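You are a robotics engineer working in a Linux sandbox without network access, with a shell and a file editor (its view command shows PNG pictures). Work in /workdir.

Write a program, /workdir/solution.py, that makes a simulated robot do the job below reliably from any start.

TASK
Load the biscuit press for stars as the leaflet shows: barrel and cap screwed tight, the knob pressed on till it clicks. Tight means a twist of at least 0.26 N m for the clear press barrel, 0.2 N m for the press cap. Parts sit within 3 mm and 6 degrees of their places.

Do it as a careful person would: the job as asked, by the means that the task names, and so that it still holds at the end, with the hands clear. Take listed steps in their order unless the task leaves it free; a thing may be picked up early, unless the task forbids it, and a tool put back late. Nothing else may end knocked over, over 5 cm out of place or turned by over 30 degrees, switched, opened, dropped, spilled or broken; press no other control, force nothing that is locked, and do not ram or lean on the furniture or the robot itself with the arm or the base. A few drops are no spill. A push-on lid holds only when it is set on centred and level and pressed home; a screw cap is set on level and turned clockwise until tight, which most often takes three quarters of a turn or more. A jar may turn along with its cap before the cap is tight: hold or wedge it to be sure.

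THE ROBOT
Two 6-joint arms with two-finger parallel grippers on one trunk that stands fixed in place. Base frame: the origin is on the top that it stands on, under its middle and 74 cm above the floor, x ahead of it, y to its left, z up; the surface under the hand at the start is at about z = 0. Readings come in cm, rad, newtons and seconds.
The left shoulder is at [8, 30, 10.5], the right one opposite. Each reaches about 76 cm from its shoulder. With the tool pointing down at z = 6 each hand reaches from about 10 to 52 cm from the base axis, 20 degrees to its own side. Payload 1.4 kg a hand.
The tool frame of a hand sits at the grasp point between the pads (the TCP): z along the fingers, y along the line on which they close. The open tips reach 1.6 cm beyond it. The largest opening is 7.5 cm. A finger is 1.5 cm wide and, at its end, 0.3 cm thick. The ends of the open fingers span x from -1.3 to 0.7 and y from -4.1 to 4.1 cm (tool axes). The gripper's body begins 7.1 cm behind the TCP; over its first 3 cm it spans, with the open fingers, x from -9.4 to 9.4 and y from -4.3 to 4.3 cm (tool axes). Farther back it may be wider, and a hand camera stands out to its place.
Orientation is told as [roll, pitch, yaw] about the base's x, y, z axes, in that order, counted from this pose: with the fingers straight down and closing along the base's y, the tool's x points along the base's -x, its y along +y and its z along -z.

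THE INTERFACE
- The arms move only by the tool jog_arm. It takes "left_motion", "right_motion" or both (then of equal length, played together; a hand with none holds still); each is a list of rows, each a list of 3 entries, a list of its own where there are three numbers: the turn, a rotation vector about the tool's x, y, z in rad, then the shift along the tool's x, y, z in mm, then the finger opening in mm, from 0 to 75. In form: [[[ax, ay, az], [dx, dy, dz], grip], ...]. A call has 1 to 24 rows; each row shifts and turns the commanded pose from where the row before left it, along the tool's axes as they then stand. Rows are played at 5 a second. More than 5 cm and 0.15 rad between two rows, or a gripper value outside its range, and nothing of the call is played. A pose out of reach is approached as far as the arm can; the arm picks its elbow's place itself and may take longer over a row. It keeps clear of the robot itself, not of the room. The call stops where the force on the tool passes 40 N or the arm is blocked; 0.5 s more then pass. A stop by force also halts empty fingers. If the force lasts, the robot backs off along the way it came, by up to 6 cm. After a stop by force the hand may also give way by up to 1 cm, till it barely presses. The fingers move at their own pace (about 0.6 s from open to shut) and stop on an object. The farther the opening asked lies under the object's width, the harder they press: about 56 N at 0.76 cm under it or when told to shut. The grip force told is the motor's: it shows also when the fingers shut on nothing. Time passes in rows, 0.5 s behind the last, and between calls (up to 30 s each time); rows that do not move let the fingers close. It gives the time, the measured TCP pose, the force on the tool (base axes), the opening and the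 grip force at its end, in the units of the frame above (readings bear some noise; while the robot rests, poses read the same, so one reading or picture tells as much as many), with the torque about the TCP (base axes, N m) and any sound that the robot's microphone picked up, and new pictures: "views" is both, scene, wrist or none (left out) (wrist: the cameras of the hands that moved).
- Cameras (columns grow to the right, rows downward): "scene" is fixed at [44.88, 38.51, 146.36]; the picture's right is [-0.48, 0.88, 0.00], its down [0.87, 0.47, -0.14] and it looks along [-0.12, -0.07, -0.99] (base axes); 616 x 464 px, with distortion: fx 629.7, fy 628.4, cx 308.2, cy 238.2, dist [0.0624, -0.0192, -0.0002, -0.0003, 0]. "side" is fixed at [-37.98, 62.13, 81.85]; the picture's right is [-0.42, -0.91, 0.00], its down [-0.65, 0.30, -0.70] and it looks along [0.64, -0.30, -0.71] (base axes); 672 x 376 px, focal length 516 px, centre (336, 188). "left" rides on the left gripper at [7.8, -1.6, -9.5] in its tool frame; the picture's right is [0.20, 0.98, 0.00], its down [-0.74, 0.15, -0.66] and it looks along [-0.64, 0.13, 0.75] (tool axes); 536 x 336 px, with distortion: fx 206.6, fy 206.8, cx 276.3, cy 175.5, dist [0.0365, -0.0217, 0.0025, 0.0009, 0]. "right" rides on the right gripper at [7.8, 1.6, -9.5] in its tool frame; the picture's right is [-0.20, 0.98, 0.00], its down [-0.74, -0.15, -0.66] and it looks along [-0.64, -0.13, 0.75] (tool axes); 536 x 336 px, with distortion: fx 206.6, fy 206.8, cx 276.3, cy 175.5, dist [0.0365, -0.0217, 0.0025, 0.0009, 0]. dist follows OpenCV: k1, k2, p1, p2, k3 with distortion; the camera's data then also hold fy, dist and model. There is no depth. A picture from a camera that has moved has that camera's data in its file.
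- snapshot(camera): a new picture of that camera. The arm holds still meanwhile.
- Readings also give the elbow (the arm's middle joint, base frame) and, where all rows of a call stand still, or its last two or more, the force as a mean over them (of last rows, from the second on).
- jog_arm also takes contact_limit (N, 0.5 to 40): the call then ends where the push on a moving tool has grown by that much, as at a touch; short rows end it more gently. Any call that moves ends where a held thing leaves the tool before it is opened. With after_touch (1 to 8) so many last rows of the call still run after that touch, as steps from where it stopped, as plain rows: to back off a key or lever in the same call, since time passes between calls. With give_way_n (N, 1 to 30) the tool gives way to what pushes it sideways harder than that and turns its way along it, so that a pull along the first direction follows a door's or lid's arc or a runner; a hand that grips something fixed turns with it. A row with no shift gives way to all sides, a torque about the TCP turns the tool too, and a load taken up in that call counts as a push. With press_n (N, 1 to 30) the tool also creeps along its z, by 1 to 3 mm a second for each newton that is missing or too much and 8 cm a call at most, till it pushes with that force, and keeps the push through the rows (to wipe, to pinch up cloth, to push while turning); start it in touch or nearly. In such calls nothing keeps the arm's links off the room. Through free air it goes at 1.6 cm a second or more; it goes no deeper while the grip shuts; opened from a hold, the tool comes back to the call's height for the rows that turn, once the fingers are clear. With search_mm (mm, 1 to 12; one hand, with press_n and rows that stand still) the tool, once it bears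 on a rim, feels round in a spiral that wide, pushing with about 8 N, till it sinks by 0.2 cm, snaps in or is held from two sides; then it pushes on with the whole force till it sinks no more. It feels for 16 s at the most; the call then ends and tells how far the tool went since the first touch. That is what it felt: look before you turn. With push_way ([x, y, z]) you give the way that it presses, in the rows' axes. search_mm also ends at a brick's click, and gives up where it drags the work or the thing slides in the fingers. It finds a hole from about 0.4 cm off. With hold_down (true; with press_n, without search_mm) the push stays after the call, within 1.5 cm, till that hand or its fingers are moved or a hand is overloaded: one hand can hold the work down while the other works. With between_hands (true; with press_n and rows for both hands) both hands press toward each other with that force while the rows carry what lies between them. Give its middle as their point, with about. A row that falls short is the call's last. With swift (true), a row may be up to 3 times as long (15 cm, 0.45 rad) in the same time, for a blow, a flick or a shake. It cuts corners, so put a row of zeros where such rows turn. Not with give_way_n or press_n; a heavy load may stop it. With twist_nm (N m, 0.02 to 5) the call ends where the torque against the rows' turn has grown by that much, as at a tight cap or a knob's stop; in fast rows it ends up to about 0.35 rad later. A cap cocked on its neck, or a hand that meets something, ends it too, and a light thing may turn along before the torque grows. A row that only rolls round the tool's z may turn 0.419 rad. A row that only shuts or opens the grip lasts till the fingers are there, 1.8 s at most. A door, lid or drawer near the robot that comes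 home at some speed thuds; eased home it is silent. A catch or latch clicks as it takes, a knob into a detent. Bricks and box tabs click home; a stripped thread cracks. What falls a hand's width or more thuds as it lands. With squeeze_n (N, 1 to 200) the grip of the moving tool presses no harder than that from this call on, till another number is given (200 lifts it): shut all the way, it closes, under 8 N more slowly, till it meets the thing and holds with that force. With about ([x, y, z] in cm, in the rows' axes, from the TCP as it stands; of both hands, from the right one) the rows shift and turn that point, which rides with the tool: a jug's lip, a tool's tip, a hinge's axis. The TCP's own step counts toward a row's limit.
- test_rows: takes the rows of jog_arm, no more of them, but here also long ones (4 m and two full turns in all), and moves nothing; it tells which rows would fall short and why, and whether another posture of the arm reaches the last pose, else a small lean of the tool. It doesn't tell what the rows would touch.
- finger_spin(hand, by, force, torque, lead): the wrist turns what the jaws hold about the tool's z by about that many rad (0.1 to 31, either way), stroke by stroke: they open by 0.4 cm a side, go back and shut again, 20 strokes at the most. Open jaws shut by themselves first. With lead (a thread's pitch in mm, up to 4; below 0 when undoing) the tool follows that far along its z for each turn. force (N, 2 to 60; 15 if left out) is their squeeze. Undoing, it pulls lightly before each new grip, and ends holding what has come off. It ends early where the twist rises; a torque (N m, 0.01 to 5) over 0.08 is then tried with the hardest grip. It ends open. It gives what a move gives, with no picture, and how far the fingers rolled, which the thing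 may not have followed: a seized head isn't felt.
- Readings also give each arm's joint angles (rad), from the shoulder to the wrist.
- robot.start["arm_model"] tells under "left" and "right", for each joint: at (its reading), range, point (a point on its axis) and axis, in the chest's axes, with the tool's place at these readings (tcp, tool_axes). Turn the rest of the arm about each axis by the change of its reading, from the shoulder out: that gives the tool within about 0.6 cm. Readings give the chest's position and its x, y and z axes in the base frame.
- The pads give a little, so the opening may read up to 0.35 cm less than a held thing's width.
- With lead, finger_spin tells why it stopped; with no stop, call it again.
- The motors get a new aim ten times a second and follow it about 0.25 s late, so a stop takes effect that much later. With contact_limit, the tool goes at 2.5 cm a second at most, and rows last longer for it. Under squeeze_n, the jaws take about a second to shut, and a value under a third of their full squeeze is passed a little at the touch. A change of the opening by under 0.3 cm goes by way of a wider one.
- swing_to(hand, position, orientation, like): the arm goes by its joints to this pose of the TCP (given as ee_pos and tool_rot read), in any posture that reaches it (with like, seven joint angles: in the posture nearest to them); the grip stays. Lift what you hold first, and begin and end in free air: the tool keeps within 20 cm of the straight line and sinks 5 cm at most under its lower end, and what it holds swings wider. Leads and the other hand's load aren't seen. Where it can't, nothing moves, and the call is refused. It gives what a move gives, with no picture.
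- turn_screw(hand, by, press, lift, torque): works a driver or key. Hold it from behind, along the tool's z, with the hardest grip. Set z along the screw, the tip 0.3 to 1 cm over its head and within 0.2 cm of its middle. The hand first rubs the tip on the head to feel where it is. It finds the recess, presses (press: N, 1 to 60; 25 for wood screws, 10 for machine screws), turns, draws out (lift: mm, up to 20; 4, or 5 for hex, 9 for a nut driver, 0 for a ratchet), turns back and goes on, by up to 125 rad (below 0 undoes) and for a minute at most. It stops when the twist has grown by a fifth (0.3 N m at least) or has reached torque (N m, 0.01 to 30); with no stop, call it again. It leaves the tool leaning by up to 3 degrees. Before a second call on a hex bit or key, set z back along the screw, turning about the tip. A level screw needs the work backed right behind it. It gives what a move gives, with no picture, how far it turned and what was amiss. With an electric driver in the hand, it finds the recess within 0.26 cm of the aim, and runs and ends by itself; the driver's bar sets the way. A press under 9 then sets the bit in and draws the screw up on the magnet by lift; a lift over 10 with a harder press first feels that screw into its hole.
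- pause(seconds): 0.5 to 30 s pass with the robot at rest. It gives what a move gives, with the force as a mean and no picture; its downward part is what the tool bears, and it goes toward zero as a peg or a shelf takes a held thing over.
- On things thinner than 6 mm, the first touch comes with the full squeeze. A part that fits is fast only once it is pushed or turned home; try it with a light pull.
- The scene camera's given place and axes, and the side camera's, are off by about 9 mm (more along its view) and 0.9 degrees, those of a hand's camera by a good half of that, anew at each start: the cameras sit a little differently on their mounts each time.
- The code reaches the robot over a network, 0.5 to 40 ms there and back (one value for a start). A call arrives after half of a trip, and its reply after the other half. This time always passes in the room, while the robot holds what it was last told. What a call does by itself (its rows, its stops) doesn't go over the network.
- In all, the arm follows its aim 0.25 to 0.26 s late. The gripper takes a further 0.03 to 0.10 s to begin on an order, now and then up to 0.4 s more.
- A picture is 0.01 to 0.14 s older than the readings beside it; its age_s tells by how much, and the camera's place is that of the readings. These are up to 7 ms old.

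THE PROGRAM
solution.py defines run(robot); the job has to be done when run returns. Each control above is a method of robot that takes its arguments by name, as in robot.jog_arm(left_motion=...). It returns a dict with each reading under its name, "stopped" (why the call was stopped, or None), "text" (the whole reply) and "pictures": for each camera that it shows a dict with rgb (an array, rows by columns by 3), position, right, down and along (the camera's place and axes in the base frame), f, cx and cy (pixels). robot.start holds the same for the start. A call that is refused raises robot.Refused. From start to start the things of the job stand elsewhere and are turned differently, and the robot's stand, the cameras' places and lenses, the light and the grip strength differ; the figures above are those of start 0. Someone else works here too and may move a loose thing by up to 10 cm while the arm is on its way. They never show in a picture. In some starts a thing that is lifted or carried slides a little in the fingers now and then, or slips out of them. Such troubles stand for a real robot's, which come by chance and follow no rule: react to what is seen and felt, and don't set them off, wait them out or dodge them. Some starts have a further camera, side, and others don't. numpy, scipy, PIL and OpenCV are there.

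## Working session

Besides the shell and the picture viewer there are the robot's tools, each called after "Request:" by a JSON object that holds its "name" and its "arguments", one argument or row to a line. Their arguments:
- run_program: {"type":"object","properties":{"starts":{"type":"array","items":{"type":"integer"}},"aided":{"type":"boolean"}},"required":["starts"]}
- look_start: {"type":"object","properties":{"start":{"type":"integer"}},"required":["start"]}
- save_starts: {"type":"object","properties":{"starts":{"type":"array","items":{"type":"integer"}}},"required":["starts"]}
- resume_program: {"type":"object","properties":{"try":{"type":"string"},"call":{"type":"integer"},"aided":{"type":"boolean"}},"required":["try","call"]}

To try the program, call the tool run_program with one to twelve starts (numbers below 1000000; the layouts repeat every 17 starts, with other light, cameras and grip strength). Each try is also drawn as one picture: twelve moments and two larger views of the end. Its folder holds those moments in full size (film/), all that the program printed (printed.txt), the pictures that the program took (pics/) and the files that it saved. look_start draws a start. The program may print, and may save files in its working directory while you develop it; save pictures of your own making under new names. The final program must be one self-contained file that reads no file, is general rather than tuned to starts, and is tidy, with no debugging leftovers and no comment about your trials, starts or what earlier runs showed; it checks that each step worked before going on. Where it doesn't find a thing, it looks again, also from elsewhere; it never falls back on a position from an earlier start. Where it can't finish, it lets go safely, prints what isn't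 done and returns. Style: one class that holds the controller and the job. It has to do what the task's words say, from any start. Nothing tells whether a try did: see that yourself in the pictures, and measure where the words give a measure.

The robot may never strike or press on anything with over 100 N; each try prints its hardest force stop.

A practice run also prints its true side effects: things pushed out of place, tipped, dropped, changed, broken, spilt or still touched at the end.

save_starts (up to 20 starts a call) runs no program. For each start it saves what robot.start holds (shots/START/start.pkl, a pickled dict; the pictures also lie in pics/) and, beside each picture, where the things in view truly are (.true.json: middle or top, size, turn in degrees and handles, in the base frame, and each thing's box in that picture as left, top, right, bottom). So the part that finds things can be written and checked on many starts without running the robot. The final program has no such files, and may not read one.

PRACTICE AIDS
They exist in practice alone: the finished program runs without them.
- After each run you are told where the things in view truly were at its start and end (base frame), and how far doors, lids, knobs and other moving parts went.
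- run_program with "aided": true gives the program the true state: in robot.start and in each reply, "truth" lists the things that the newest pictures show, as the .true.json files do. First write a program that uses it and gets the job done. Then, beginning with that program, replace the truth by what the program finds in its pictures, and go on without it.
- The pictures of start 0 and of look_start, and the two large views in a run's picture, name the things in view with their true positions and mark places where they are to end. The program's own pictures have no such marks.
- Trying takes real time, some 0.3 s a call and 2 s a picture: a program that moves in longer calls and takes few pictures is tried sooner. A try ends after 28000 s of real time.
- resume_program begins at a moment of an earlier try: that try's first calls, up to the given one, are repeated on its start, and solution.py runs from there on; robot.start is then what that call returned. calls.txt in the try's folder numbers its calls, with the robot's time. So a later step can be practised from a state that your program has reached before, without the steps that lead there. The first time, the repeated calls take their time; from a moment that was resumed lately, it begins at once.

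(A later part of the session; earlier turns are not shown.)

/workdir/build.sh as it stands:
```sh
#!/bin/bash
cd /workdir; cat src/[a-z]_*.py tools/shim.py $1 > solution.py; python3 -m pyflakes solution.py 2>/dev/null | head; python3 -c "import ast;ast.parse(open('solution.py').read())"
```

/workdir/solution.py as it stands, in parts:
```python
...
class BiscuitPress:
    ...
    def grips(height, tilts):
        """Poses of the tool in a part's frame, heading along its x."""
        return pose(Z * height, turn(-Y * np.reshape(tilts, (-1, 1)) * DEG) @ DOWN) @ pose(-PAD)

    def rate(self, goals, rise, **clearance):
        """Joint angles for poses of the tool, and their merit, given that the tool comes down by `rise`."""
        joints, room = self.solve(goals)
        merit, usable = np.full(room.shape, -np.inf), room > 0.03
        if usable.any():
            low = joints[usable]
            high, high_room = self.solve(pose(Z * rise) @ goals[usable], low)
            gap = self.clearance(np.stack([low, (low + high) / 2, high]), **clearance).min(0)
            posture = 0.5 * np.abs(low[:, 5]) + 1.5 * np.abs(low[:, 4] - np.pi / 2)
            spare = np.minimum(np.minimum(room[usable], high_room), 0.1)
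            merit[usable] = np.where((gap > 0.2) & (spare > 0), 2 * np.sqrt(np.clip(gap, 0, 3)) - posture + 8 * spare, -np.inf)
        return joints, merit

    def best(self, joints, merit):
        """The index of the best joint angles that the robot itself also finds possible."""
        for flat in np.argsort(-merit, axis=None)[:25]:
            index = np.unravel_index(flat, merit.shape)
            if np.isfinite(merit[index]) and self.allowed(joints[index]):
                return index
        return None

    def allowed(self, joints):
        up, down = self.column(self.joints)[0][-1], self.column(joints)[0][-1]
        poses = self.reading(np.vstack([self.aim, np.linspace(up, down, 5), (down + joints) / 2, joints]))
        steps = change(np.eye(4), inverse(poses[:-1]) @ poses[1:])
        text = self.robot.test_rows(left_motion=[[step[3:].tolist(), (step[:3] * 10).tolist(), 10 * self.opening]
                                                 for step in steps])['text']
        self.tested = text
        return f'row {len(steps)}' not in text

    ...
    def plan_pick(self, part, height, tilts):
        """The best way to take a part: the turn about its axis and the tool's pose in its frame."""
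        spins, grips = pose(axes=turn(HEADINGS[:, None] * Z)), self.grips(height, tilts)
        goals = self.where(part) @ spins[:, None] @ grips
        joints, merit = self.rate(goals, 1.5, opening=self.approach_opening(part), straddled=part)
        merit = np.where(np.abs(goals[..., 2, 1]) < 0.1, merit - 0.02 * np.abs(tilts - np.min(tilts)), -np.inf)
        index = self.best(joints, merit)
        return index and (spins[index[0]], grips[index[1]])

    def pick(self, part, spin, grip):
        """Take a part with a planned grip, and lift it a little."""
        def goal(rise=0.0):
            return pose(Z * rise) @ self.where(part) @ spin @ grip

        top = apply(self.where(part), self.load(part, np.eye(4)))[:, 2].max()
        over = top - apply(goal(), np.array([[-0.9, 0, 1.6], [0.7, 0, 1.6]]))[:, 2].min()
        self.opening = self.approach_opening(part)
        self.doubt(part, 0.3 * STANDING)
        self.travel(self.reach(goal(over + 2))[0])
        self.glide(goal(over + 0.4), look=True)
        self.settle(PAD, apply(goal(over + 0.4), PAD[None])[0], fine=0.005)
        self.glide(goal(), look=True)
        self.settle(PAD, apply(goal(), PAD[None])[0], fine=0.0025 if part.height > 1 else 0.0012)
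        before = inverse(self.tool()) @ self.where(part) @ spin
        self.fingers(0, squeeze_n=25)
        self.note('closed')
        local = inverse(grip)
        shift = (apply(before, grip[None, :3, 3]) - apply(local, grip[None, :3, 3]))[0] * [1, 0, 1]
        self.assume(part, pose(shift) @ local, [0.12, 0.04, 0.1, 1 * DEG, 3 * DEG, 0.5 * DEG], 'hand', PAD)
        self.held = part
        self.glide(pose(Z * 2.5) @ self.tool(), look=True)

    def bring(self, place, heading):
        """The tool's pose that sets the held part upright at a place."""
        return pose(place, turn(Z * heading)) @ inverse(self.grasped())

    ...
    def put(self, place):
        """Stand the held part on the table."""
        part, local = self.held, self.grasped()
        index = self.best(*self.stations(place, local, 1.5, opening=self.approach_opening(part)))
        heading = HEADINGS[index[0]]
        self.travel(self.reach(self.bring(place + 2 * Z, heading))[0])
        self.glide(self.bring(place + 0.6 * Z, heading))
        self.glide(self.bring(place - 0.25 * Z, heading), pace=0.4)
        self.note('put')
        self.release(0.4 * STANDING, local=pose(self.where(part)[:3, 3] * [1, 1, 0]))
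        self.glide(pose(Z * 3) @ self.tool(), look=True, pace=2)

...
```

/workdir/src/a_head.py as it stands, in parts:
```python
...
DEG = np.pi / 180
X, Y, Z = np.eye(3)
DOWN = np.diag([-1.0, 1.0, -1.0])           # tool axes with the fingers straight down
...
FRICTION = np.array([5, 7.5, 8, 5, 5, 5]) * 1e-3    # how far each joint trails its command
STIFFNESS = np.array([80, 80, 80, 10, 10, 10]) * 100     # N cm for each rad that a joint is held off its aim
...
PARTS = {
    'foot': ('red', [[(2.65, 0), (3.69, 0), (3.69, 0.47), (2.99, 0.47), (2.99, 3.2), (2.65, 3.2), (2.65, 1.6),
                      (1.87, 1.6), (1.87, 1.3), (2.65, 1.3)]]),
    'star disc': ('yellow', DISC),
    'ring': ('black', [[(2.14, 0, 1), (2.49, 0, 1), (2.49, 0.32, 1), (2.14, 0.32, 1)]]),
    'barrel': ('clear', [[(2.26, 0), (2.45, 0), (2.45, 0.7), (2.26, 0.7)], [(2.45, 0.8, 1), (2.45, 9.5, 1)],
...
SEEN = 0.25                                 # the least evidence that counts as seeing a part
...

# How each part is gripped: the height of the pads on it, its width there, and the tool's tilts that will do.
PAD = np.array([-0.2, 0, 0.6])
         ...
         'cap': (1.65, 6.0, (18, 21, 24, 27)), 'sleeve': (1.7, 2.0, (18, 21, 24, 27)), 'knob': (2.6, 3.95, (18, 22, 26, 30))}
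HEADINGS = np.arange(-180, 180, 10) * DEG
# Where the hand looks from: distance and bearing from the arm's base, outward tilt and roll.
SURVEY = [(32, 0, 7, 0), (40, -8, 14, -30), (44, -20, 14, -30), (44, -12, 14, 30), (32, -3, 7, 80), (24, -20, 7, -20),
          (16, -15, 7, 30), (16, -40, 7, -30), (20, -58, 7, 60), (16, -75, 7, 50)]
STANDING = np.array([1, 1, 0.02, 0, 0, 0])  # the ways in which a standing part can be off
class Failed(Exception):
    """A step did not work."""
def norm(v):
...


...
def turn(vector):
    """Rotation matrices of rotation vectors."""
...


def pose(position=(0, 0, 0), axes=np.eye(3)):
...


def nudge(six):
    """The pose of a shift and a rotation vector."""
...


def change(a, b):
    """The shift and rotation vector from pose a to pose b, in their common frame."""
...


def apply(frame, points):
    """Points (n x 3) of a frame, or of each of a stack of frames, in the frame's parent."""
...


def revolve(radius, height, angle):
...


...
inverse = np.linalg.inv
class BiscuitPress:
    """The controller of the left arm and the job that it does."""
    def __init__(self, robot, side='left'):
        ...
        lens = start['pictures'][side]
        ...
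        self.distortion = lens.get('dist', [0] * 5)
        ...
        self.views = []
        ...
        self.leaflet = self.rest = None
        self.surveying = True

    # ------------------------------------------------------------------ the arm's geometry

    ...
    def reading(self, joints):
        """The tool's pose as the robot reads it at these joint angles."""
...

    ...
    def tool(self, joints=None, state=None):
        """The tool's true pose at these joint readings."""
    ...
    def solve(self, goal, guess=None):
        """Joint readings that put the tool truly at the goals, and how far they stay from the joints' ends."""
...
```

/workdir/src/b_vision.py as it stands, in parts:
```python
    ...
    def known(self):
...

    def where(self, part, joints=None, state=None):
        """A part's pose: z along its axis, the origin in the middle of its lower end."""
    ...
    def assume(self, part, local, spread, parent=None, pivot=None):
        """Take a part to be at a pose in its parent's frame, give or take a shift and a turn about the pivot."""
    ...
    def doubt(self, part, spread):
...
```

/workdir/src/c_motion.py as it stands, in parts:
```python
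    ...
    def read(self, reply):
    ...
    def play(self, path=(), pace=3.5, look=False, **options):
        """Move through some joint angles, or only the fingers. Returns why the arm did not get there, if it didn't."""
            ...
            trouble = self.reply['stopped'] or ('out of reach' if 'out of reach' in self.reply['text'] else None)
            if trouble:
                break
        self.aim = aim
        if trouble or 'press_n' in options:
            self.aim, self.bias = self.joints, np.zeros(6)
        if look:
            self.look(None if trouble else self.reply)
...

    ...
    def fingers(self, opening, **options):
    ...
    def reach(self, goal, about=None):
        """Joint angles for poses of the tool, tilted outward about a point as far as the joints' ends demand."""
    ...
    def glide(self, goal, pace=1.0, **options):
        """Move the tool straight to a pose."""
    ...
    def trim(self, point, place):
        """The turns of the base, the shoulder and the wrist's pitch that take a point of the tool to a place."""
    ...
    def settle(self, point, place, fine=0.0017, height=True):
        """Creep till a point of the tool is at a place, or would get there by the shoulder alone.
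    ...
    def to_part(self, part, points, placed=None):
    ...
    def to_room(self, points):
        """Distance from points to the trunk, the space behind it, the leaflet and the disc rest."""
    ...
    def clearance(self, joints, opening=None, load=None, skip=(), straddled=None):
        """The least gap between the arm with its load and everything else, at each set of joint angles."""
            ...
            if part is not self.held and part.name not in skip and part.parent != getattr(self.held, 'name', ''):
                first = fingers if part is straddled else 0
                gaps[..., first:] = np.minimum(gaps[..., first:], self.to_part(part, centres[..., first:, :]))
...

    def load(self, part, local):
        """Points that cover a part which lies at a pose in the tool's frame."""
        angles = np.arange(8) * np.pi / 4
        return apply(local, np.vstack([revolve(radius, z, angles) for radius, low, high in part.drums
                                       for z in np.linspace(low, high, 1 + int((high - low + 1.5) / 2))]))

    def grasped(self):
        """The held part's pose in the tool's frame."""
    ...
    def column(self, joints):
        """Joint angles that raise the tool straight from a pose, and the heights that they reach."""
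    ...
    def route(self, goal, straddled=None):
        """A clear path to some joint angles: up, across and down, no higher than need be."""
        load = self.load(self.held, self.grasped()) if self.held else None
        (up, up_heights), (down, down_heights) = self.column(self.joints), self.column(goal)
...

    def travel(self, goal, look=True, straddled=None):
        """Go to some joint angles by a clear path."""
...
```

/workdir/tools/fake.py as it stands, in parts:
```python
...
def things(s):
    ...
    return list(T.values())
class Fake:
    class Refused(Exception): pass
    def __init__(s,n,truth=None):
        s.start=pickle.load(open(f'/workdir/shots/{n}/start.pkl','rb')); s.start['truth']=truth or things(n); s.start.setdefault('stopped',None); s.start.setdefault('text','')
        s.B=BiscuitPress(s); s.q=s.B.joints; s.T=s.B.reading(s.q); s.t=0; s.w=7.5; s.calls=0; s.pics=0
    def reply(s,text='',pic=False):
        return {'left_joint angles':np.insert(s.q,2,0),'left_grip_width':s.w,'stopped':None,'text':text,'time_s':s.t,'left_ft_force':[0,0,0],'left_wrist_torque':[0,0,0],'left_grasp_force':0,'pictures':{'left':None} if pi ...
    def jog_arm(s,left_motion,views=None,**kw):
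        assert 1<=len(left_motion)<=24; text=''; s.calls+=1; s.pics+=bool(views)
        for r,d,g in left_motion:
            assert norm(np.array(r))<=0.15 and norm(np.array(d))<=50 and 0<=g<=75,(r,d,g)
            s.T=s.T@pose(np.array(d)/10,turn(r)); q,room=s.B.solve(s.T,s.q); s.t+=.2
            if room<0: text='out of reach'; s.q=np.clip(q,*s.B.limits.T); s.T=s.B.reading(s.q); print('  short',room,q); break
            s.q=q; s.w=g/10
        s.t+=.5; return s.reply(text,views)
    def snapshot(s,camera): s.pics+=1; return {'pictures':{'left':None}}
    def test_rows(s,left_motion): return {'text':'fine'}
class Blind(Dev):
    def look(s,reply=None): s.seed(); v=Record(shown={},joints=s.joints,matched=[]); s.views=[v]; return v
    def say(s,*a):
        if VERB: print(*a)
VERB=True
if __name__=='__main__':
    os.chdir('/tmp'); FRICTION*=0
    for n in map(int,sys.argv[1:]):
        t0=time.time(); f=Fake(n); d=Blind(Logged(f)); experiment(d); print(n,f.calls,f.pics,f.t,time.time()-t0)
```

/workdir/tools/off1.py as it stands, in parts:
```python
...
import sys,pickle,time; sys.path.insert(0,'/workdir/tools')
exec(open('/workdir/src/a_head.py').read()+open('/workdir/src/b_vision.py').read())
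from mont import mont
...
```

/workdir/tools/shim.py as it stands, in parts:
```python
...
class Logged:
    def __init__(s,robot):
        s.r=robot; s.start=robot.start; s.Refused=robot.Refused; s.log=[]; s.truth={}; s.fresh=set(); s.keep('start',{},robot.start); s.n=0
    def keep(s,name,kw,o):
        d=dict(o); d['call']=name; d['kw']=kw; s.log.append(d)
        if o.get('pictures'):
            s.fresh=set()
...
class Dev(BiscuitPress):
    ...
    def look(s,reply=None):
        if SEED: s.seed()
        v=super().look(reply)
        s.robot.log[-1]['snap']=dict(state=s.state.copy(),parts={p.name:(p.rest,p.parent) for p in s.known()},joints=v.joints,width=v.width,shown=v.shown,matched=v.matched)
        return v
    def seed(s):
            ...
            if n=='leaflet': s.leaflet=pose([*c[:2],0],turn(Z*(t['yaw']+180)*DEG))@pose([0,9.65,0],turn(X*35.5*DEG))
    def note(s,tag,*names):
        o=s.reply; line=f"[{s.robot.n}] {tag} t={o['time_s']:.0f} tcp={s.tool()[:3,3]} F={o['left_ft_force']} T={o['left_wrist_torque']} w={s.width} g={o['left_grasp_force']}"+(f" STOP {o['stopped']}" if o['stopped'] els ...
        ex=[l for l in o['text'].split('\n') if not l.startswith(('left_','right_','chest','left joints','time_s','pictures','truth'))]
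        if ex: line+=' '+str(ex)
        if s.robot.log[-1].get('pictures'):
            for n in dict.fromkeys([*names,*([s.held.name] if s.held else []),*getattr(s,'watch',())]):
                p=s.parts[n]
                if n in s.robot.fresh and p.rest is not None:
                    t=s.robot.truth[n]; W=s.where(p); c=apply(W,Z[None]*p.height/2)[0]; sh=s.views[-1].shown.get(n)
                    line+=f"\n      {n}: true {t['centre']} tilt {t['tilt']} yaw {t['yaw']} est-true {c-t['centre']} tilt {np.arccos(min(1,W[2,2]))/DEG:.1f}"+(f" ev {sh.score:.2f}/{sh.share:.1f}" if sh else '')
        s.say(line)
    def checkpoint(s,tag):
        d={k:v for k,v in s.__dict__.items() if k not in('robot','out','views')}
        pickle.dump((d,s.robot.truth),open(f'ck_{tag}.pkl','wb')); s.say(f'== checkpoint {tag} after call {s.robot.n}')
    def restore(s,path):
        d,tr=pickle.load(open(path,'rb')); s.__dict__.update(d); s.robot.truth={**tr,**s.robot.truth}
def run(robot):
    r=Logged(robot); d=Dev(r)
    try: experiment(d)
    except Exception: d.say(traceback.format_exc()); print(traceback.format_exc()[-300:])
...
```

View /workdir/out/m.png

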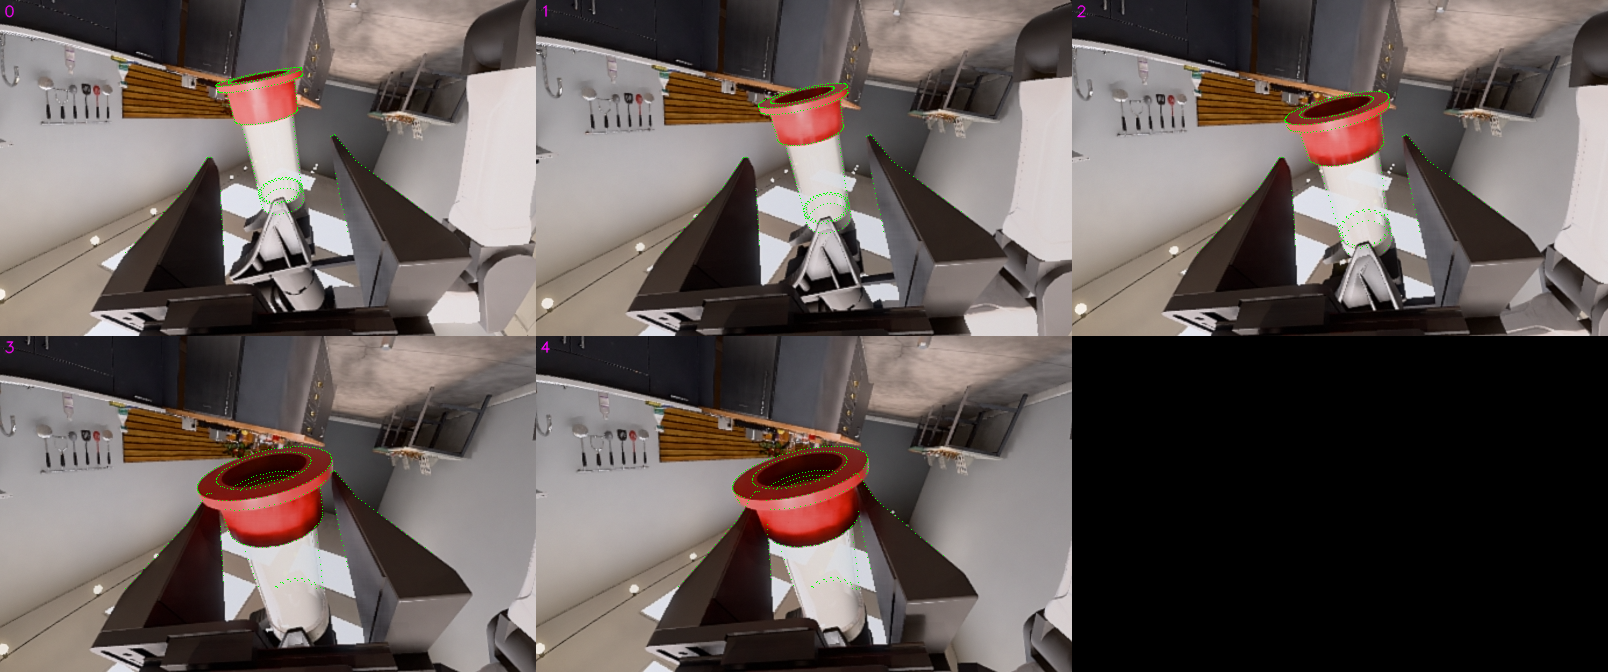

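```bash
cd /workdir; python3 - <<'EOF'
a=open('src/a_head.py').read()
old=a[a.index("# How each part is gripped"):a.index("HEADINGS =")]
new='''# How each part is gripped: the height of the pads on it, its width there, the squeeze and the tool's best tilts.
PAD = np.array([-0.2, 0, 0.6])
TIPS = np.array([[-0.9, 0, 1.6], [0.7, 0, 1.6]])
GRIPS = {'foot': (2.4, 5.95, 30, (10, 20, 30)), 'star disc': (0.85, 4.85, 25, (0, 8, 16)),
         'ring': (0.85, 4.9, 25, (0, 8, 16)), 'barrel': (9.9, 5.1, 60, (16, 20, 24)),
         'dough': (8.6, 4.05, 20, (18, 22, 26, 30)), 'plunger': (8.8, 0.95, 30, (18, 22, 26, 30)),
         'cap': (1.5, 5.95, 60, (18, 21, 24)), 'sleeve': (1.7, 1.95, 30, (18, 21, 24, 27)),
         'knob': (2.6, 3.9, 60, (18, 22, 26, 30))}
STEEP = tuple(range(35, 76, 5))             # tilts for what stands far off or lies on its side
# Where each part belongs: the height of its lower end over the foot's.
SEATS = {'star disc': 1.6, 'ring': 2.0, 'barrel': 2.4, 'dough': 2.0, 'plunger': 11.0, 'cap': 12.0, 'sleeve': 14.75,
         'knob': 19.4}
TIGHT = {'barrel': 0.26, 'cap': 0.2}        # N m
# Where the left hand holds the press for the right one, and the right arm's way up between wall and leaflet.
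MEETING = (30, 17.3, 21.5, -19 * DEG, -19 * DEG, 0)
RISING = [(-0.115, 0.45, 1.28, 1.43, 1.57, 0), (-0.14, -0.25, 1.35, 1.35, 1.57, 0), (0, -0.2, 1.55, 0.2, 1.55, -0.45)]
'''
a=a.replace(old,new)
a=a.replace("        self.surveying = True\n","        self.surveying = True\n        self.other = type(self)(robot, 'right') if side == 'left' else None\n")
open('src/a_head.py','w').write(a)

c=open('src/c_motion.py').read()
c=c.replace("""        if trouble or 'press_n' in options:
            self.aim, self.bias = self.joints, np.zeros(6)
""","""        if trouble:
            self.aim, self.bias = self.joints, np.zeros(6)
        if self.held and self.width < self.held.width - 0.5:
            raise Failed(f'the {self.held.name} slipped out of the fingers')
""")
c=c.replace('''    def load(self, part, local):
        """Points that cover a part which lies at a pose in the tool's frame."""
        angles = np.arange(8) * np.pi / 4
        return apply(local, np.vstack([revolve(radius, z, angles) for radius, low, high in part.drums
                                       for z in np.linspace(low, high, 1 + int((high - low + 1.5) / 2))]))
''','''    def members(self, part):
        return [other for other in self.known() if other is part or other.parent == part.name]

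    def hull(self, part):
        """Points that cover a part and all that is mounted on it."""
        return np.vstack([apply(self.where(member), revolve(radius, z, np.arange(8) * np.pi / 4))
                          for member in self.members(part) for radius, low, high in member.drums
                          for z in np.linspace(low, high, 1 + int((high - low + 1.5) / 2))])

    def load(self):
        return apply(inverse(self.tool()), self.hull(self.held)) if self.held else None
''')
c=c.replace("load = self.load(self.held, self.grasped()) if self.held else None","load = self.load()")
c=c.replace("first = fingers if part is straddled else 0","first = fingers if straddled and part in self.members(straddled) else 0")
open('src/c_motion.py','w').write(c)
EOF
cat > src/d_skills.py <<'EOF'
    # ------------------------------------------------------------------ picking and putting down

    @staticmethod
    def grips(height, tilts):
        """Poses of the tool in a part's frame, heading along its x."""
        return pose(Z * height, turn(-Y * np.reshape(tilts, (-1, 1)) * DEG) @ DOWN) @ pose(-PAD)

    def rate(self, goals, rise, **clearance):
        """Joint angles for poses of the tool, and their merit, given that the tool comes down by `rise`."""
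        joints, room = self.solve(goals)
        merit, usable = np.full(room.shape, -np.inf), room > 0.03
        if usable.any():
            low = joints[usable]
            high, high_room = self.solve(pose(Z * rise) @ goals[usable], low)
            gap = self.clearance(np.stack([low, (low + high) / 2, high]), **clearance).min(0)
            posture = 0.5 * np.abs(low[:, 5]) + 1.5 * np.abs(low[:, 4] - np.pi / 2)
            spare = np.minimum(np.minimum(room[usable], high_room), 0.1)
            merit[usable] = np.where((gap > 0.2) & (spare > 0), 2 * np.sqrt(np.clip(gap, 0, 3)) - posture + 8 * spare, -np.inf)
        return joints, merit

    def best(self, joints, merit):
        """The index of the best joint angles that the robot itself also finds possible."""
        for flat in np.argsort(-merit, axis=None)[:25]:
            index = np.unravel_index(flat, merit.shape)
            if np.isfinite(merit[index]) and self.allowed(joints[index]):
                return index
        return None

    def allowed(self, joints):
        up, down = self.column(self.joints)[0][-1], self.column(joints)[0][-1]
        poses = self.reading(np.vstack([self.aim, np.linspace(up, down, 5), (down + joints) / 2, joints]))
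        steps = change(np.eye(4), inverse(poses[:-1]) @ poses[1:])
        text = self.robot.test_rows(left_motion=[[step[3:].tolist(), (step[:3] * 10).tolist(), 10 * self.opening]
                                                 for step in steps])['text']
        self.tested(text)
        return f'row {len(steps)}' not in text

    @staticmethod
    def wide(part):
        return min(GRIPS[part.name][1] + 2.8, 7.5)

    def plan_pick(self, part, height, tilts):
        """The best way to take a part: the turn about its axis and the tool's pose in its frame."""
        placed = self.where(part)
        lean = np.arctan2(placed[2, 1], placed[2, 0])
        spins, grips = pose(axes=turn((lean + HEADINGS)[:, None] * Z)), self.grips(height, tilts)
        goals = placed @ spins[:, None] @ grips
        joints, merit = self.rate(goals, 1.5, opening=self.wide(part), straddled=part)
        merit = np.where(np.abs(goals[..., 2, 1]) < 0.1, merit - 0.03 * np.abs(tilts - np.min(tilts)), -np.inf)
        index = self.best(joints, merit)
        return index and (spins[index[0]], grips[index[1]])

    def pick(self, part, spin, grip):
        """Take a part with a planned grip, and lift it a little."""
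        def goal(rise=0.0):
            return pose(Z * rise) @ self.where(part) @ spin @ grip

        over = self.hull(part)[:, 2].max() - apply(goal(), TIPS)[:, 2].min()
        self.opening = self.wide(part)
        self.doubt(part, 0.3 * STANDING)
        self.travel(self.reach(goal(over + 2))[0])
        self.expect(part)
        self.glide(goal(over + 0.4), look=True)
        self.expect(part)
        self.settle(PAD, apply(goal(over + 0.4), PAD[None])[0], fine=0.005)
        self.glide(goal(), look=True)
        self.expect(part)
        self.settle(PAD, apply(goal(), PAD[None])[0], fine=0.0025 if part.height > 1 else 0.0012)
        self.shut_on(part, spin, grip)
        self.rise(2.5)
        self.note('picked')

    def shut_on(self, part, spin, grip, handle=None):
        """Close the fingers. The pads centre the part between them, and leave it where it is otherwise."""
        _, width, squeeze, _ = GRIPS[(handle or part).name]
        before = inverse(self.tool()) @ self.where(part) @ spin
        self.fingers(0, squeeze_n=squeeze)
        if abs(self.width - width) > 0.35:
            raise Failed(f'the fingers did not get hold of the {part.name}')
        local = inverse(grip)
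        shift = (apply(before, grip[None, :3, 3]) - apply(local, grip[None, :3, 3]))[0] * [1, 0, 1]
        self.assume(part, pose(shift) @ local, [0.12, 0.04, 0.1, 1 * DEG, 3 * DEG, 0.5 * DEG], 'hand', PAD)
        self.held, part.width = part, self.width

    def rise(self, height):
        self.glide(pose(Z * height) @ self.tool(), pace=1.5, look=True)

    def take(self, part):
        if self.held is part:
            return
        height, _, _, tilts = GRIPS[part.name]
        plan = self.plan_pick(part, height, np.array(tilts)) or self.plan_pick(part, height, np.array(STEEP))
        if not plan:
            raise Failed(f'no room to take the {part.name}')
        self.pick(part, *plan)

    def bring(self, place, heading):
        """The tool's pose that sets the held part upright at a place."""
        return pose(place, turn(np.multiply.outer(heading, Z))) @ inverse(self.grasped())

    def station(self, place, **clearance):
        """The best heading for setting the held part upright at a place."""
        index = self.best(*self.rate(self.bring(place, HEADINGS), 1.5, opening=min(self.width + 1.6, 7.5), **clearance))
        if index is None:
            raise Failed(f'no room to set the {self.held.name} down')
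        return HEADINGS[index[0]]

    def release(self, local, spread, parent=None, by=1.6):
        part, self.held = self.held, None
        self.assume(part, local, spread, parent)
        self.fingers(self.width + by)

    def put(self, place):
        """Stand the held part on the table."""
        part, heading = self.held, self.station(place, straddled=self.held)
        self.travel(self.reach(self.bring(place + 2 * Z, heading))[0])
        self.glide(self.bring(place + 0.6 * Z, heading))
        self.glide(self.bring(place - 0.25 * Z, heading), pace=0.4)
        self.note('put')
        self.release(pose(self.where(part)[:3, 3] * [1, 1, 0]), 0.4 * STANDING)
        self.rise(self.hull(part)[:, 2].max() + 2 - self.tool()[2, 3])
        self.expect(part)

    def free_place(self, part):
        """A place on the table within easy reach, far from everything else."""
        ranges, bearings = np.meshgrid(np.arange(21, 33), np.arange(-50, 16, 2) * DEG)
        places = (self.base + revolve(ranges, 0, bearings)).reshape(-1, 3)
        gaps = [self.to_room(places + Z * 0.5) + 1] + [self.to_part(other, places + Z * 0.5) for other in self.known()
                                                      if other.parent is None and other is not part]
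        merit = (-np.exp(-(np.array(gaps) - 6) / 3).sum(0) - 0.01 * (ranges.ravel() - 27) ** 2
                 - 0.5 * np.maximum(places[:, 1] - 32, 0))
        here = norm(places - self.where(part)[:3, 3])
        if here.min() < 1 and merit[here.argmin()] > merit.max() - 0.3:
            return None
        return places[merit.argmax()]

    # ------------------------------------------------------------------ fitting one part to another

    def top(self, part):
        return apply(self.where(part), Z[None] * part.height)[0]

    def creep_over(self, place, point):
        """Creep till the shoulder alone would lower a point of the held part's axis to a place."""
        for count in range(4):
            if self.settle(apply(self.grasped(), Z[None] * point)[0], place(), height=False) and count:
                break
            self.look()
        self.note('lined')

    def lower(self, place, point):
        turns = self.trim(apply(self.grasped(), Z[None] * point)[0], place)
        self.shift(turns * [0, 1, 0, 0, 0, 0], pace=0.25)

    def hover(self, target, heading, level):
        """Hold the part level a little above the pose in which its lower end is at a level over the target's top."""
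        self.glide(self.bring(self.top(target) + (level + 1.1) * Z, heading), look=True)
        self.expect(target)
        joints = self.reach(self.bring(self.top(target) + level * Z, heading))[0]
        self.shift(joints - self.joints - [0, 0.45 / (norm(self.top(target)[:2] - self.base[:2]) - 2), 0, 0, 0, 0], pace=1)

    def approach(self, target):
        """Carry the held part to just beyond the target's top, where the camera sees them both."""
        heading = self.station(self.top(target), skip=[target.name])
        self.doubt(self.parts['foot'], 0.2 * STANDING)
        self.travel(self.reach(self.bring(self.top(target) + revolve(3, 2.5, heading), heading))[0])
        self.note('aside')
        self.expect(target)
        self.expect(self.held)
        return heading

    def depth(self, target):
        """How far the held part's lower end is under the target's top."""
        return self.top(target)[2] - self.where(self.held)[2, 3]

    def insert(self, target, heading, inset, depth):
        """Mate the held part with the target's top. They meet when the part is down by `inset`."""
        for attempt in range(6):
            self.hover(target, heading, -inset)
            self.creep_over(lambda: self.top(target), inset)
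            self.lower(self.top(target) - 0.3 * Z, inset)
            self.note('entered')
            self.glide(self.bring(self.top(target) - (inset + depth + 0.5) * Z, heading), pace=0.4, look=True)
            self.note(f'down {self.depth(target):.2f}')
            if self.depth(target) > inset + depth - 0.1:
                return
        raise Failed(f'the {self.held.name} does not fit on the {target.name}')

    def leave(self, height=None):
        """Let the held part go to its seat, and draw back."""
        part, foot = self.held, self.parts['foot']
        self.release(pose(Z * SEATS[part.name]), [0.1, 0.1, 0.2, 2 * DEG, 2 * DEG, 0], 'foot')
        self.doubt(foot, 0.2 * STANDING)
        self.rise(max(self.hull(foot)[:, 2].max() + 2.5 - self.tool()[2, 3], 3))
        self.note('left', part.name)

    def above_tips(self):
        """How far the held part's lower end is over the fingertips."""
        return self.where(self.held)[2, 3] - apply(self.tool(), TIPS)[:, 2].min()

    # ------------------------------------------------------------------ screwing

    def arc(self, centre, axis, angle):
        """Joint angles that turn the tool about an axis by an angle, or as far as it can, and how far that is."""
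        angles = np.linspace(0, angle, 2 + int(abs(angle) / 0.1))
        goals = pose(centre, turn(angles[:, None] * axis)) @ pose(-centre) @ self.tool()
        path, room = self.solve(goals, self.joints)
        gaps = self.clearance(path, skip=[part.name for part in self.members(self.parts['foot'])])
        count = np.cumprod(((room > 0.06) & (gaps > 1))[1:]).sum()
        return path[1:count + 1], abs(angles[count])

    def heading(self):
        return np.arctan2(-self.tool()[1, 0], -self.tool()[0, 0])

    def regrip(self, part):
        """Open the fingers, turn back anticlockwise and grip the part again."""
        foot = self.parts['foot']
        self.fingers(7.5, look=True)
        self.play(self.arc(self.where(foot)[:3, 3], Z, 4.2)[0], look=True)
        self.expect(foot)
        goal = lambda: pose(self.where(part)[:3, 3], turn(Z * heading)) @ self.grips(GRIPS[part.name][0], GRIPS[part.name][3][0])[0]
        heading = self.heading()
        self.glide(goal())
        self.settle(PAD, apply(goal(), PAD[None])[0], fine=0.003)
        self.fingers(0, squeeze_n=GRIPS[part.name][2])
        if abs(self.width - GRIPS[part.name][1]) > 0.35:
            raise Failed(f'the fingers did not get hold of the {part.name}')

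    def screw(self, part, turns):
        """Turn the gripped part clockwise, pressing on it so that the foot stays put."""
        foot, left = self.parts['foot'], 2 * np.pi * turns
        for stroke in range(14):
            path, angle = self.arc(apply(self.tool(), PAD[None])[0], Z, -min(left, 4.2))
            self.push, self.bias = 12, np.zeros(6)
            self.play([self.joints], pace=1)
            self.play(path)
            self.note(f'turned {angle:.1f}')
            self.push = 0
            self.play([self.joints], pace=1)
            self.doubt(foot, 0.4 * STANDING)
            self.doubt(part, [0, 0, 0.15, 0, 0, 0])
            left -= angle
            if left < 0.1:
                return
            self.regrip(part)
            self.note('regripped', part.name)

    def twist(self):
        """The twist on the held press, as the mean of what the two arms feel."""
        placed, felt = self.where(self.held), []
        for side in ('left', 'right'):
            lever = (self.reply[side + '_ee_pos'] - placed[:3, 3]) / 100
            felt.append(placed[:3, 2] @ (self.reply[side + '_wrist_torque'] + np.cross(lever, self.reply[side + '_ft_force'])))
        return (felt[0] - felt[1]) / 2

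    def tighten(self, part):
        """Lift the press by the gripped part and twist it while the other hand holds the foot."""
        foot = self.parts['foot']
        self.look()
        height = self.where(part)[2, 3] + GRIPS[part.name][0]
        tilt = np.arccos(-self.tool()[2, 2]) / DEG
        spin = pose(axes=inverse(self.where(foot))[:3, :3] @ turn(Z * self.heading()))
        self.shut_on(foot, spin, self.grips(height, tilt)[0], part)
        self.rise(2.5)
        self.note('lifted', part.name)
        self.expect(foot)
        self.travel(self.reach(nudge(np.array(MEETING)) @ pose(axes=turn(-14 * DEG * Z)) @ inverse(self.grasped()))[0])
        self.note('there', part.name)
        self.expect(foot)
        self.other.hold(self.where(foot))
        self.play()
        placed, start, zero = self.where(foot), self.tool(), self.twist()
        for angle in np.arange(0.03, 0.7, 0.03):
            goal = pose(placed[:3, 3], turn(-angle * placed[:3, 2])) @ pose(-placed[:3, 3]) @ start
            self.play([self.solve(goal, self.joints)[0]])
            twist = self.twist() - zero
            self.note(f'twist {twist:.2f}')
            if twist > TIGHT[part.name] + 0.2:
                break
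        self.other.withdraw()
        self.look()
        self.note('twisted', part.name)
        self.put(self.free_place(foot))
        return twist > TIGHT[part.name] + 0.1

    def hold(self, placed):
        """For the right arm: come over the leaflet and grip the foot, which is near a pose."""
        foot = self.parts['foot']
        self.assume(foot, placed, [0.4, 0.4, 0.4, DEG, DEG, DEG])
        self.assume(self.parts['barrel'], pose(Z * SEATS['barrel']), np.zeros(6), 'foot')
        towards = inverse(placed)[:3, :3] @ revolve(1, 0, 75 * DEG)
        grip = pose(axes=turn(Z * np.arctan2(towards[1], towards[0]))) @ self.grips(2.2, 80)[0]

        def goal(short):
            return self.solve(self.where(foot) @ grip @ pose(-short * Z), np.array([1.15, *RISING[-1][1:]]))[0]

        self.retreat = [[goal(9)[0], *RISING[-1][1:]], RISING[-1]]
        self.play([self.retreat[0], goal(9)], 4.5, look=True)
        self.retreat.insert(0, self.joints)
        for short in (7, 4, 0):
            self.expect(foot)
            self.play([goal(short)], 1.5, look=short > 0)
        self.fingers(0, squeeze_n=60)
        self.note('holding')
        if abs(self.width - GRIPS['foot'][1]) > 0.35:
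            raise Failed('the right hand did not get hold of the foot')

    def withdraw(self):
        """For the right arm: let go and return to where it waits."""
        if self.retreat:
            self.fingers(7.5)
            self.play(self.retreat, 3.5)
            self.retreat = []

    def expect(self, part):
        shown = self.views[-1].shown.get(part.name)
        if not shown or shown.score < SEEN:
            self.note(f'NOT SEEN {part.name} {shown}')

    def survey(self):
        self.look(self.robot.start)
        self.glide(pose(Z * 3.5) @ self.tool(), pace=2)
        for radius, bearing, tilt, roll in SURVEY:
            goal = pose(self.base + revolve(radius, 16.3, bearing * DEG),
                        turn(Z * bearing * DEG) @ turn(-Y * tilt * DEG) @ DOWN @ turn(Z * roll * DEG))
            self.play(np.linspace(self.joints, self.reach(goal)[0], 3)[1:], 4.5, look=True)
        self.surveying = False

EOF
cat > src/e_job.py <<'EOF'
    # ------------------------------------------------------------------ the job

    def stand_foot(self, foot):
        place = self.free_place(foot)
        if place is not None:
            self.take(foot)
            self.put(place)

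    def lay_in(self, part):
        """Drop a flat part into the foot, from as low as the fingertips allow."""
        foot = self.parts['foot']
        self.take(part)
        heading = self.approach(foot)
        self.hover(foot, heading, self.above_tips() + 0.22)
        level = self.above_tips() + 0.22
        self.creep_over(lambda: self.top(foot) + level * Z, 0)
        self.lower(self.top(foot) + level * Z, 0)
        self.leave()

    def raise_other(self):
        self.other.look(self.robot.start)
        for joints, pace in zip(RISING, (2, 3, 4.5)):
            self.other.play([joints], pace, look=True)

    def screw_on(self, part):
        foot = self.parts['foot']
        self.take(part)
        if part.name == 'cap':
            heading = self.approach(self.parts['plunger'])
            self.insert(self.parts['plunger'], heading, 1.4, 0.6)
            self.checkpoint('rod')
            self.insert(self.parts['barrel'], heading, 0, 0.2)
        else:
            self.insert(foot, self.approach(foot), 0, 0.2)
        self.held = None
        self.assume(part, pose(Z * (SEATS[part.name] + 0.6)), [0.05, 0.05, 0.3, 0.01, 0.01, 0], 'foot')
        self.checkpoint(part.name + '_on')
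        self.screw(part, 3.2)
        self.checkpoint(part.name + '_screwed')
        self.tighten(part)

    def slide_in(self, part):
        self.take(part)
        target = self.parts['barrel' if part.name != 'sleeve' else 'plunger']
        heading = self.approach(target)
        self.insert(target, heading, 0, 0.6)
        level = SEATS[part.name] + 0.1
        if part.name == 'dough':
            level = max(level, self.top(target)[2] + 0.4 + self.above_tips())
        self.glide(self.bring(self.top(target) * [1, 1, 0] + level * Z, heading), pace=0.6, look=True)
        self.note('in')
        self.leave()

    def press_on(self, knob):
        self.take(knob)
        rod = self.parts['plunger']
        heading = self.approach(rod)
        self.hover(rod, heading, 0)
        self.creep_over(lambda: self.top(rod), 0)
        self.checkpoint('over')
        self.lower(self.top(rod) - 0.3 * Z, 0)
        self.note('entered')
        self.glide(self.bring(self.top(rod) - 1.2 * Z, heading), pace=0.4, look=True)
        self.note(f'down {self.depth(rod):.2f}')
        for self.push in (8, 14, 20, 26, 32):
            self.play([self.joints], pace=0.6, look=True)
            self.note(f'push {self.push} {self.depth(rod):.2f}')
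            if 'click' in self.reply['text']:
                break
        self.push = 0
        self.play([self.joints], pace=1)
        self.leave()

    def steps(self):
        return [('foot', self.stand_foot), ('star disc', self.lay_in), ('ring', self.lay_in), ('barrel', self.screw_on),
                ('dough', self.slide_in), ('plunger', self.slide_in), ('cap', self.screw_on), ('sleeve', self.slide_in),
                ('knob', self.press_on)]

EOF
python3 - <<'EOF'
s=open('/workdir/tools/shim.py').read()
s=s.replace('''    def __init__(s,robot):
        s.out=open('dev.txt','w'); s.seeded=set()
        if len(robot.start.get('pictures') or {})<3: robot.start=pickle.load(open('/workdir/shots/1/start.pkl','rb'))
        super().__init__(robot)
    def say(s,*a): print(*a,file=s.out,flush=True)''','''    def __init__(s,robot,side='left'):
        s.seeded=set()
        if len(robot.start.get('pictures') or {})<3: robot.start=pickle.load(open('/workdir/shots/1/start.pkl','rb'))
        super().__init__(robot,side)
    def say(s,*a):
        with open('dev.txt','a') as f: print(*a,file=f)
    def tested(s,text):
        if 'every row is in reach' not in text: s.say('   test_rows:',text[:300])''')
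s=s.replace("if SEED: s.seed()","if SEED and s.side=='left': s.seed()")
s=s.replace("joints=v.joints,width","side=s.side,joints=v.joints,width")
i=s.index("    def note("); j=s.index("def run(")
s=s[:i]+'''    def note(s,tag,*names):
        o=s.reply; r1=lambda v,n=1:'['+' '.join(f'{x:.{n}f}' for x in v)+']'
        line=f"[{s.robot.n}] {tag} F={r1(o[s.side+'_ft_force'],0)} w={s.width}"
        ex=[l for l in o['text'].split('\\n') if not l.startswith(('left','right','chest','time_s','pictures','truth','stops so far'))]
        if ex: line+=' '+str(ex)
        if s.robot.log[-1].get('pictures') and s.views:
            for n in dict.fromkeys([*names,*([s.held.name] if s.held else []),*getattr(s,'watch',())]):
                p=s.parts[n]
                if n in s.robot.fresh and p.rest is not None:
                    t=s.robot.truth[n]; W=s.where(p); c=apply(W,Z[None]*p.height/2)[0]; sh=s.views[-1].shown.get(n)
                    line+=f" | {n[:4]} {r1(t['centre'])} t{t['tilt']} y{t['yaw']:.0f} d{r1(c-t['centre'],2)} t{np.arccos(min(1,W[2,2]))/DEG:.1f}"+(f" ev{sh.score:.2f}/{sh.share:.1f}" if sh else '')
        s.say(line)
    def checkpoint(s,tag):
        f=lambda x:{k:v for k,v in x.__dict__.items() if k not in('robot','views','other','start_views')}
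        pickle.dump((f(s),f(s.other),s.robot.truth),open(f'ck_{tag.replace(" ","_")}.pkl','wb')); s.say(f'== {tag} after call {s.robot.n} t={s.reply["time_s"]}')
    def restore(s,path):
        d,o,tr=pickle.load(open(path,'rb')); s.__dict__.update(d); s.other.__dict__.update(o); s.robot.truth={**tr,**s.robot.truth}
'''+s[j:]
open('/workdir/tools/shim.py','w').write(s)
EOF
cat > exp8.py <<'EOF'
SEED=True
def experiment(d):
    d.survey(); d.raise_other(); d.watch=['foot']
    for name,step in d.steps():
        d.checkpoint(name); step(d.parts[name])
        if name=='plunger': d.watch=['foot','plunger']
EOF
./build.sh exp8.py; python3 - <<'EOF'
s=open('/workdir/tools/fake.py').read()
i=s.index("class Fake:"); j=s.index("class Blind")
s=s[:i]+'''class Fake:
    class Refused(Exception): pass
    def __init__(s,n,truth=None):
        s.start=pickle.load(open(f'/workdir/shots/{n}/start.pkl','rb')); s.start['truth']=truth or things(n); s.start.setdefault('stopped',None); s.start.setdefault('text','')
        s.A={k:Record(B=BiscuitPress(s,k),w=7.5) for k in ('left','right')}; s.t=0; s.calls=0; s.pics=0
        for a in s.A.values(): a.q=a.B.joints; a.T=a.B.reading(a.q)
    def reply(s,text='',pic=False):
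        o={'stopped':None,'text':text,'time_s':s.t,'pictures':{'left':None} if pic else {}}
        for k,a in s.A.items(): o.update({k+'_joint angles':np.insert(a.q,2,0),k+'_grip_width':a.w,k+'_ft_force':np.zeros(3),k+'_wrist_torque':np.zeros(3),k+'_ee_pos':a.T[:3,3],k+'_grasp_force':0})
        return o
    def jog_arm(s,left_motion=None,right_motion=None,views=None,**kw):
        rows=left_motion or right_motion; a=s.A['left' if left_motion else 'right']
        assert 1<=len(rows)<=24; text=''; s.calls+=1; s.pics+=bool(views)
        for r,d,g in rows:
            assert norm(np.array(r))<=0.15 and norm(np.array(d))<=50 and 0<=g<=75,(r,d,g)
            a.T=a.T@pose(np.array(d)/10,turn(r)); q,room=a.B.solve(a.T,a.q); s.t+=.2
            if room<0: text='out of reach'; a.q=np.clip(q,*a.B.limits.T); a.T=a.B.reading(a.q); print('  short',room,q); break
            a.q=q
            if g: a.w=g/10
            elif 'squeeze_n' in kw:
                f=sys._getframe()
                while f.f_code.co_name not in('shut_on','regrip','hold'): f=f.f_back
                v=f.f_locals; a.w=GRIPS[(v.get('handle') or v.get('part') or v['foot']).name][1]
        s.t+=.5; return s.reply(text,views)
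    def snapshot(s,camera): s.pics+=1; return {'pictures':{'left':None}}
    def test_rows(s,left_motion): return {'text':'every row is in reach'}
class Blind(Dev):
    def look(s,reply=None):
        if s.side=='left': s.seed()
        v=Record(shown={n:Record(score=1,share=1,distance=10) for n in PARTS},joints=s.joints,matched=list(PARTS)); s.views=[v]; return v
    def say(s,*a):
        if VERB: print(*a)
    def checkpoint(s,tag): s.tag=tag
    def twist(s): s.tw=getattr(s,'tw',0)+0.1; return s.tw
VERB=False
if __name__=='__main__':
    os.chdir('/tmp'); FRICTION*=0; STIFFNESS=STIFFNESS*1e6
    for n in map(int,sys.argv[1:]):
        t0=time.time(); f=Fake(n); d=Blind(Logged(f))
        try: experiment(d); r='ok'
        except Failed as e: r=f'FAILED at {d.tag}: {e} '+str([x.name for x in traceback.extract_tb(e.__traceback__)][2:])
        print(n,f.calls,f.pics,round(f.t),round(time.time()-t0),d.where(d.parts['foot'])[:2,3],r,flush=True)
'''
open('/workdir/tools/fake.py','w').write(s)
EOF
(python3 tools/fake.py 1 2 3 4 5 6 7 8 > /tmp/a 2>&1 & python3 tools/fake.py 9 10 11 12 13 14 15 16 > /tmp/b 2>&1; wait; cat /tmp/a /tmp/b)
```

```text
1 258 116 411 10 [28.65 13.55] FAILED at knob: no room to set the knob down ['press_on', 'approach', 'station']
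2 249 110 397 9 [32.33 20.43] FAILED at knob: no room to set the knob down ['press_on', 'approach', 'station']
3 227 97 374 8 [26.8  11.27] FAILED at sleeve: no room to take the sleeve ['slide_in', 'take']
4 259 116 415 10 [31.95 31.8 ] FAILED at knob: no room to set the knob down ['press_on', 'approach', 'station']
5 259 116 421 9 [27.84 14.13] FAILED at knob: no room to set the knob down ['press_on', 'approach', 'station']
6 267 118 419 9 [31.94 31.81] FAILED at knob: no room to set the knob down ['press_on', 'approach', 'station']
7 258 116 417 9 [23.99  8.55] FAILED at knob: no room to set the knob down ['press_on', 'approach', 'station']
8 253 116 417 9 [29.85 17.32] FAILED at knob: no room to set the knob down ['press_on', 'approach', 'station']
9 134 64 219 6 [28.11 23.66] FAILED at plunger: no room to set the plunger down ['slide_in', 'approach', 'station']
10 258 116 411 10 [27.27 13.39] FAILED at knob: no room to set the knob down ['press_on', 'approach', 'station']
11 259 116 416 10 [31.04 19.9 ] FAILED at knob: no room to set the knob down ['press_on', 'approach', 'station']
12 130 61 207 5 [27.94 31.53] FAILED at dough: no room to set the dough down ['slide_in', 'approach', 'station']
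13 256 116 421 10 [22.72 10.08] FAILED at knob: no room to set the knob down ['press_on', 'approach', 'station']
14 262 114 418 9 [30.71 16.86] FAILED at knob: no room to take the knob ['press_on', 'take']
15 259 116 414 9 [32.93 31.88] FAILED at knob: no room to set the knob down ['press_on', 'approach', 'station']
16 259 116 410 9 [32.93 31.88] FAILED at knob: no room to set the knob down ['press_on', 'approach', 'station']
```

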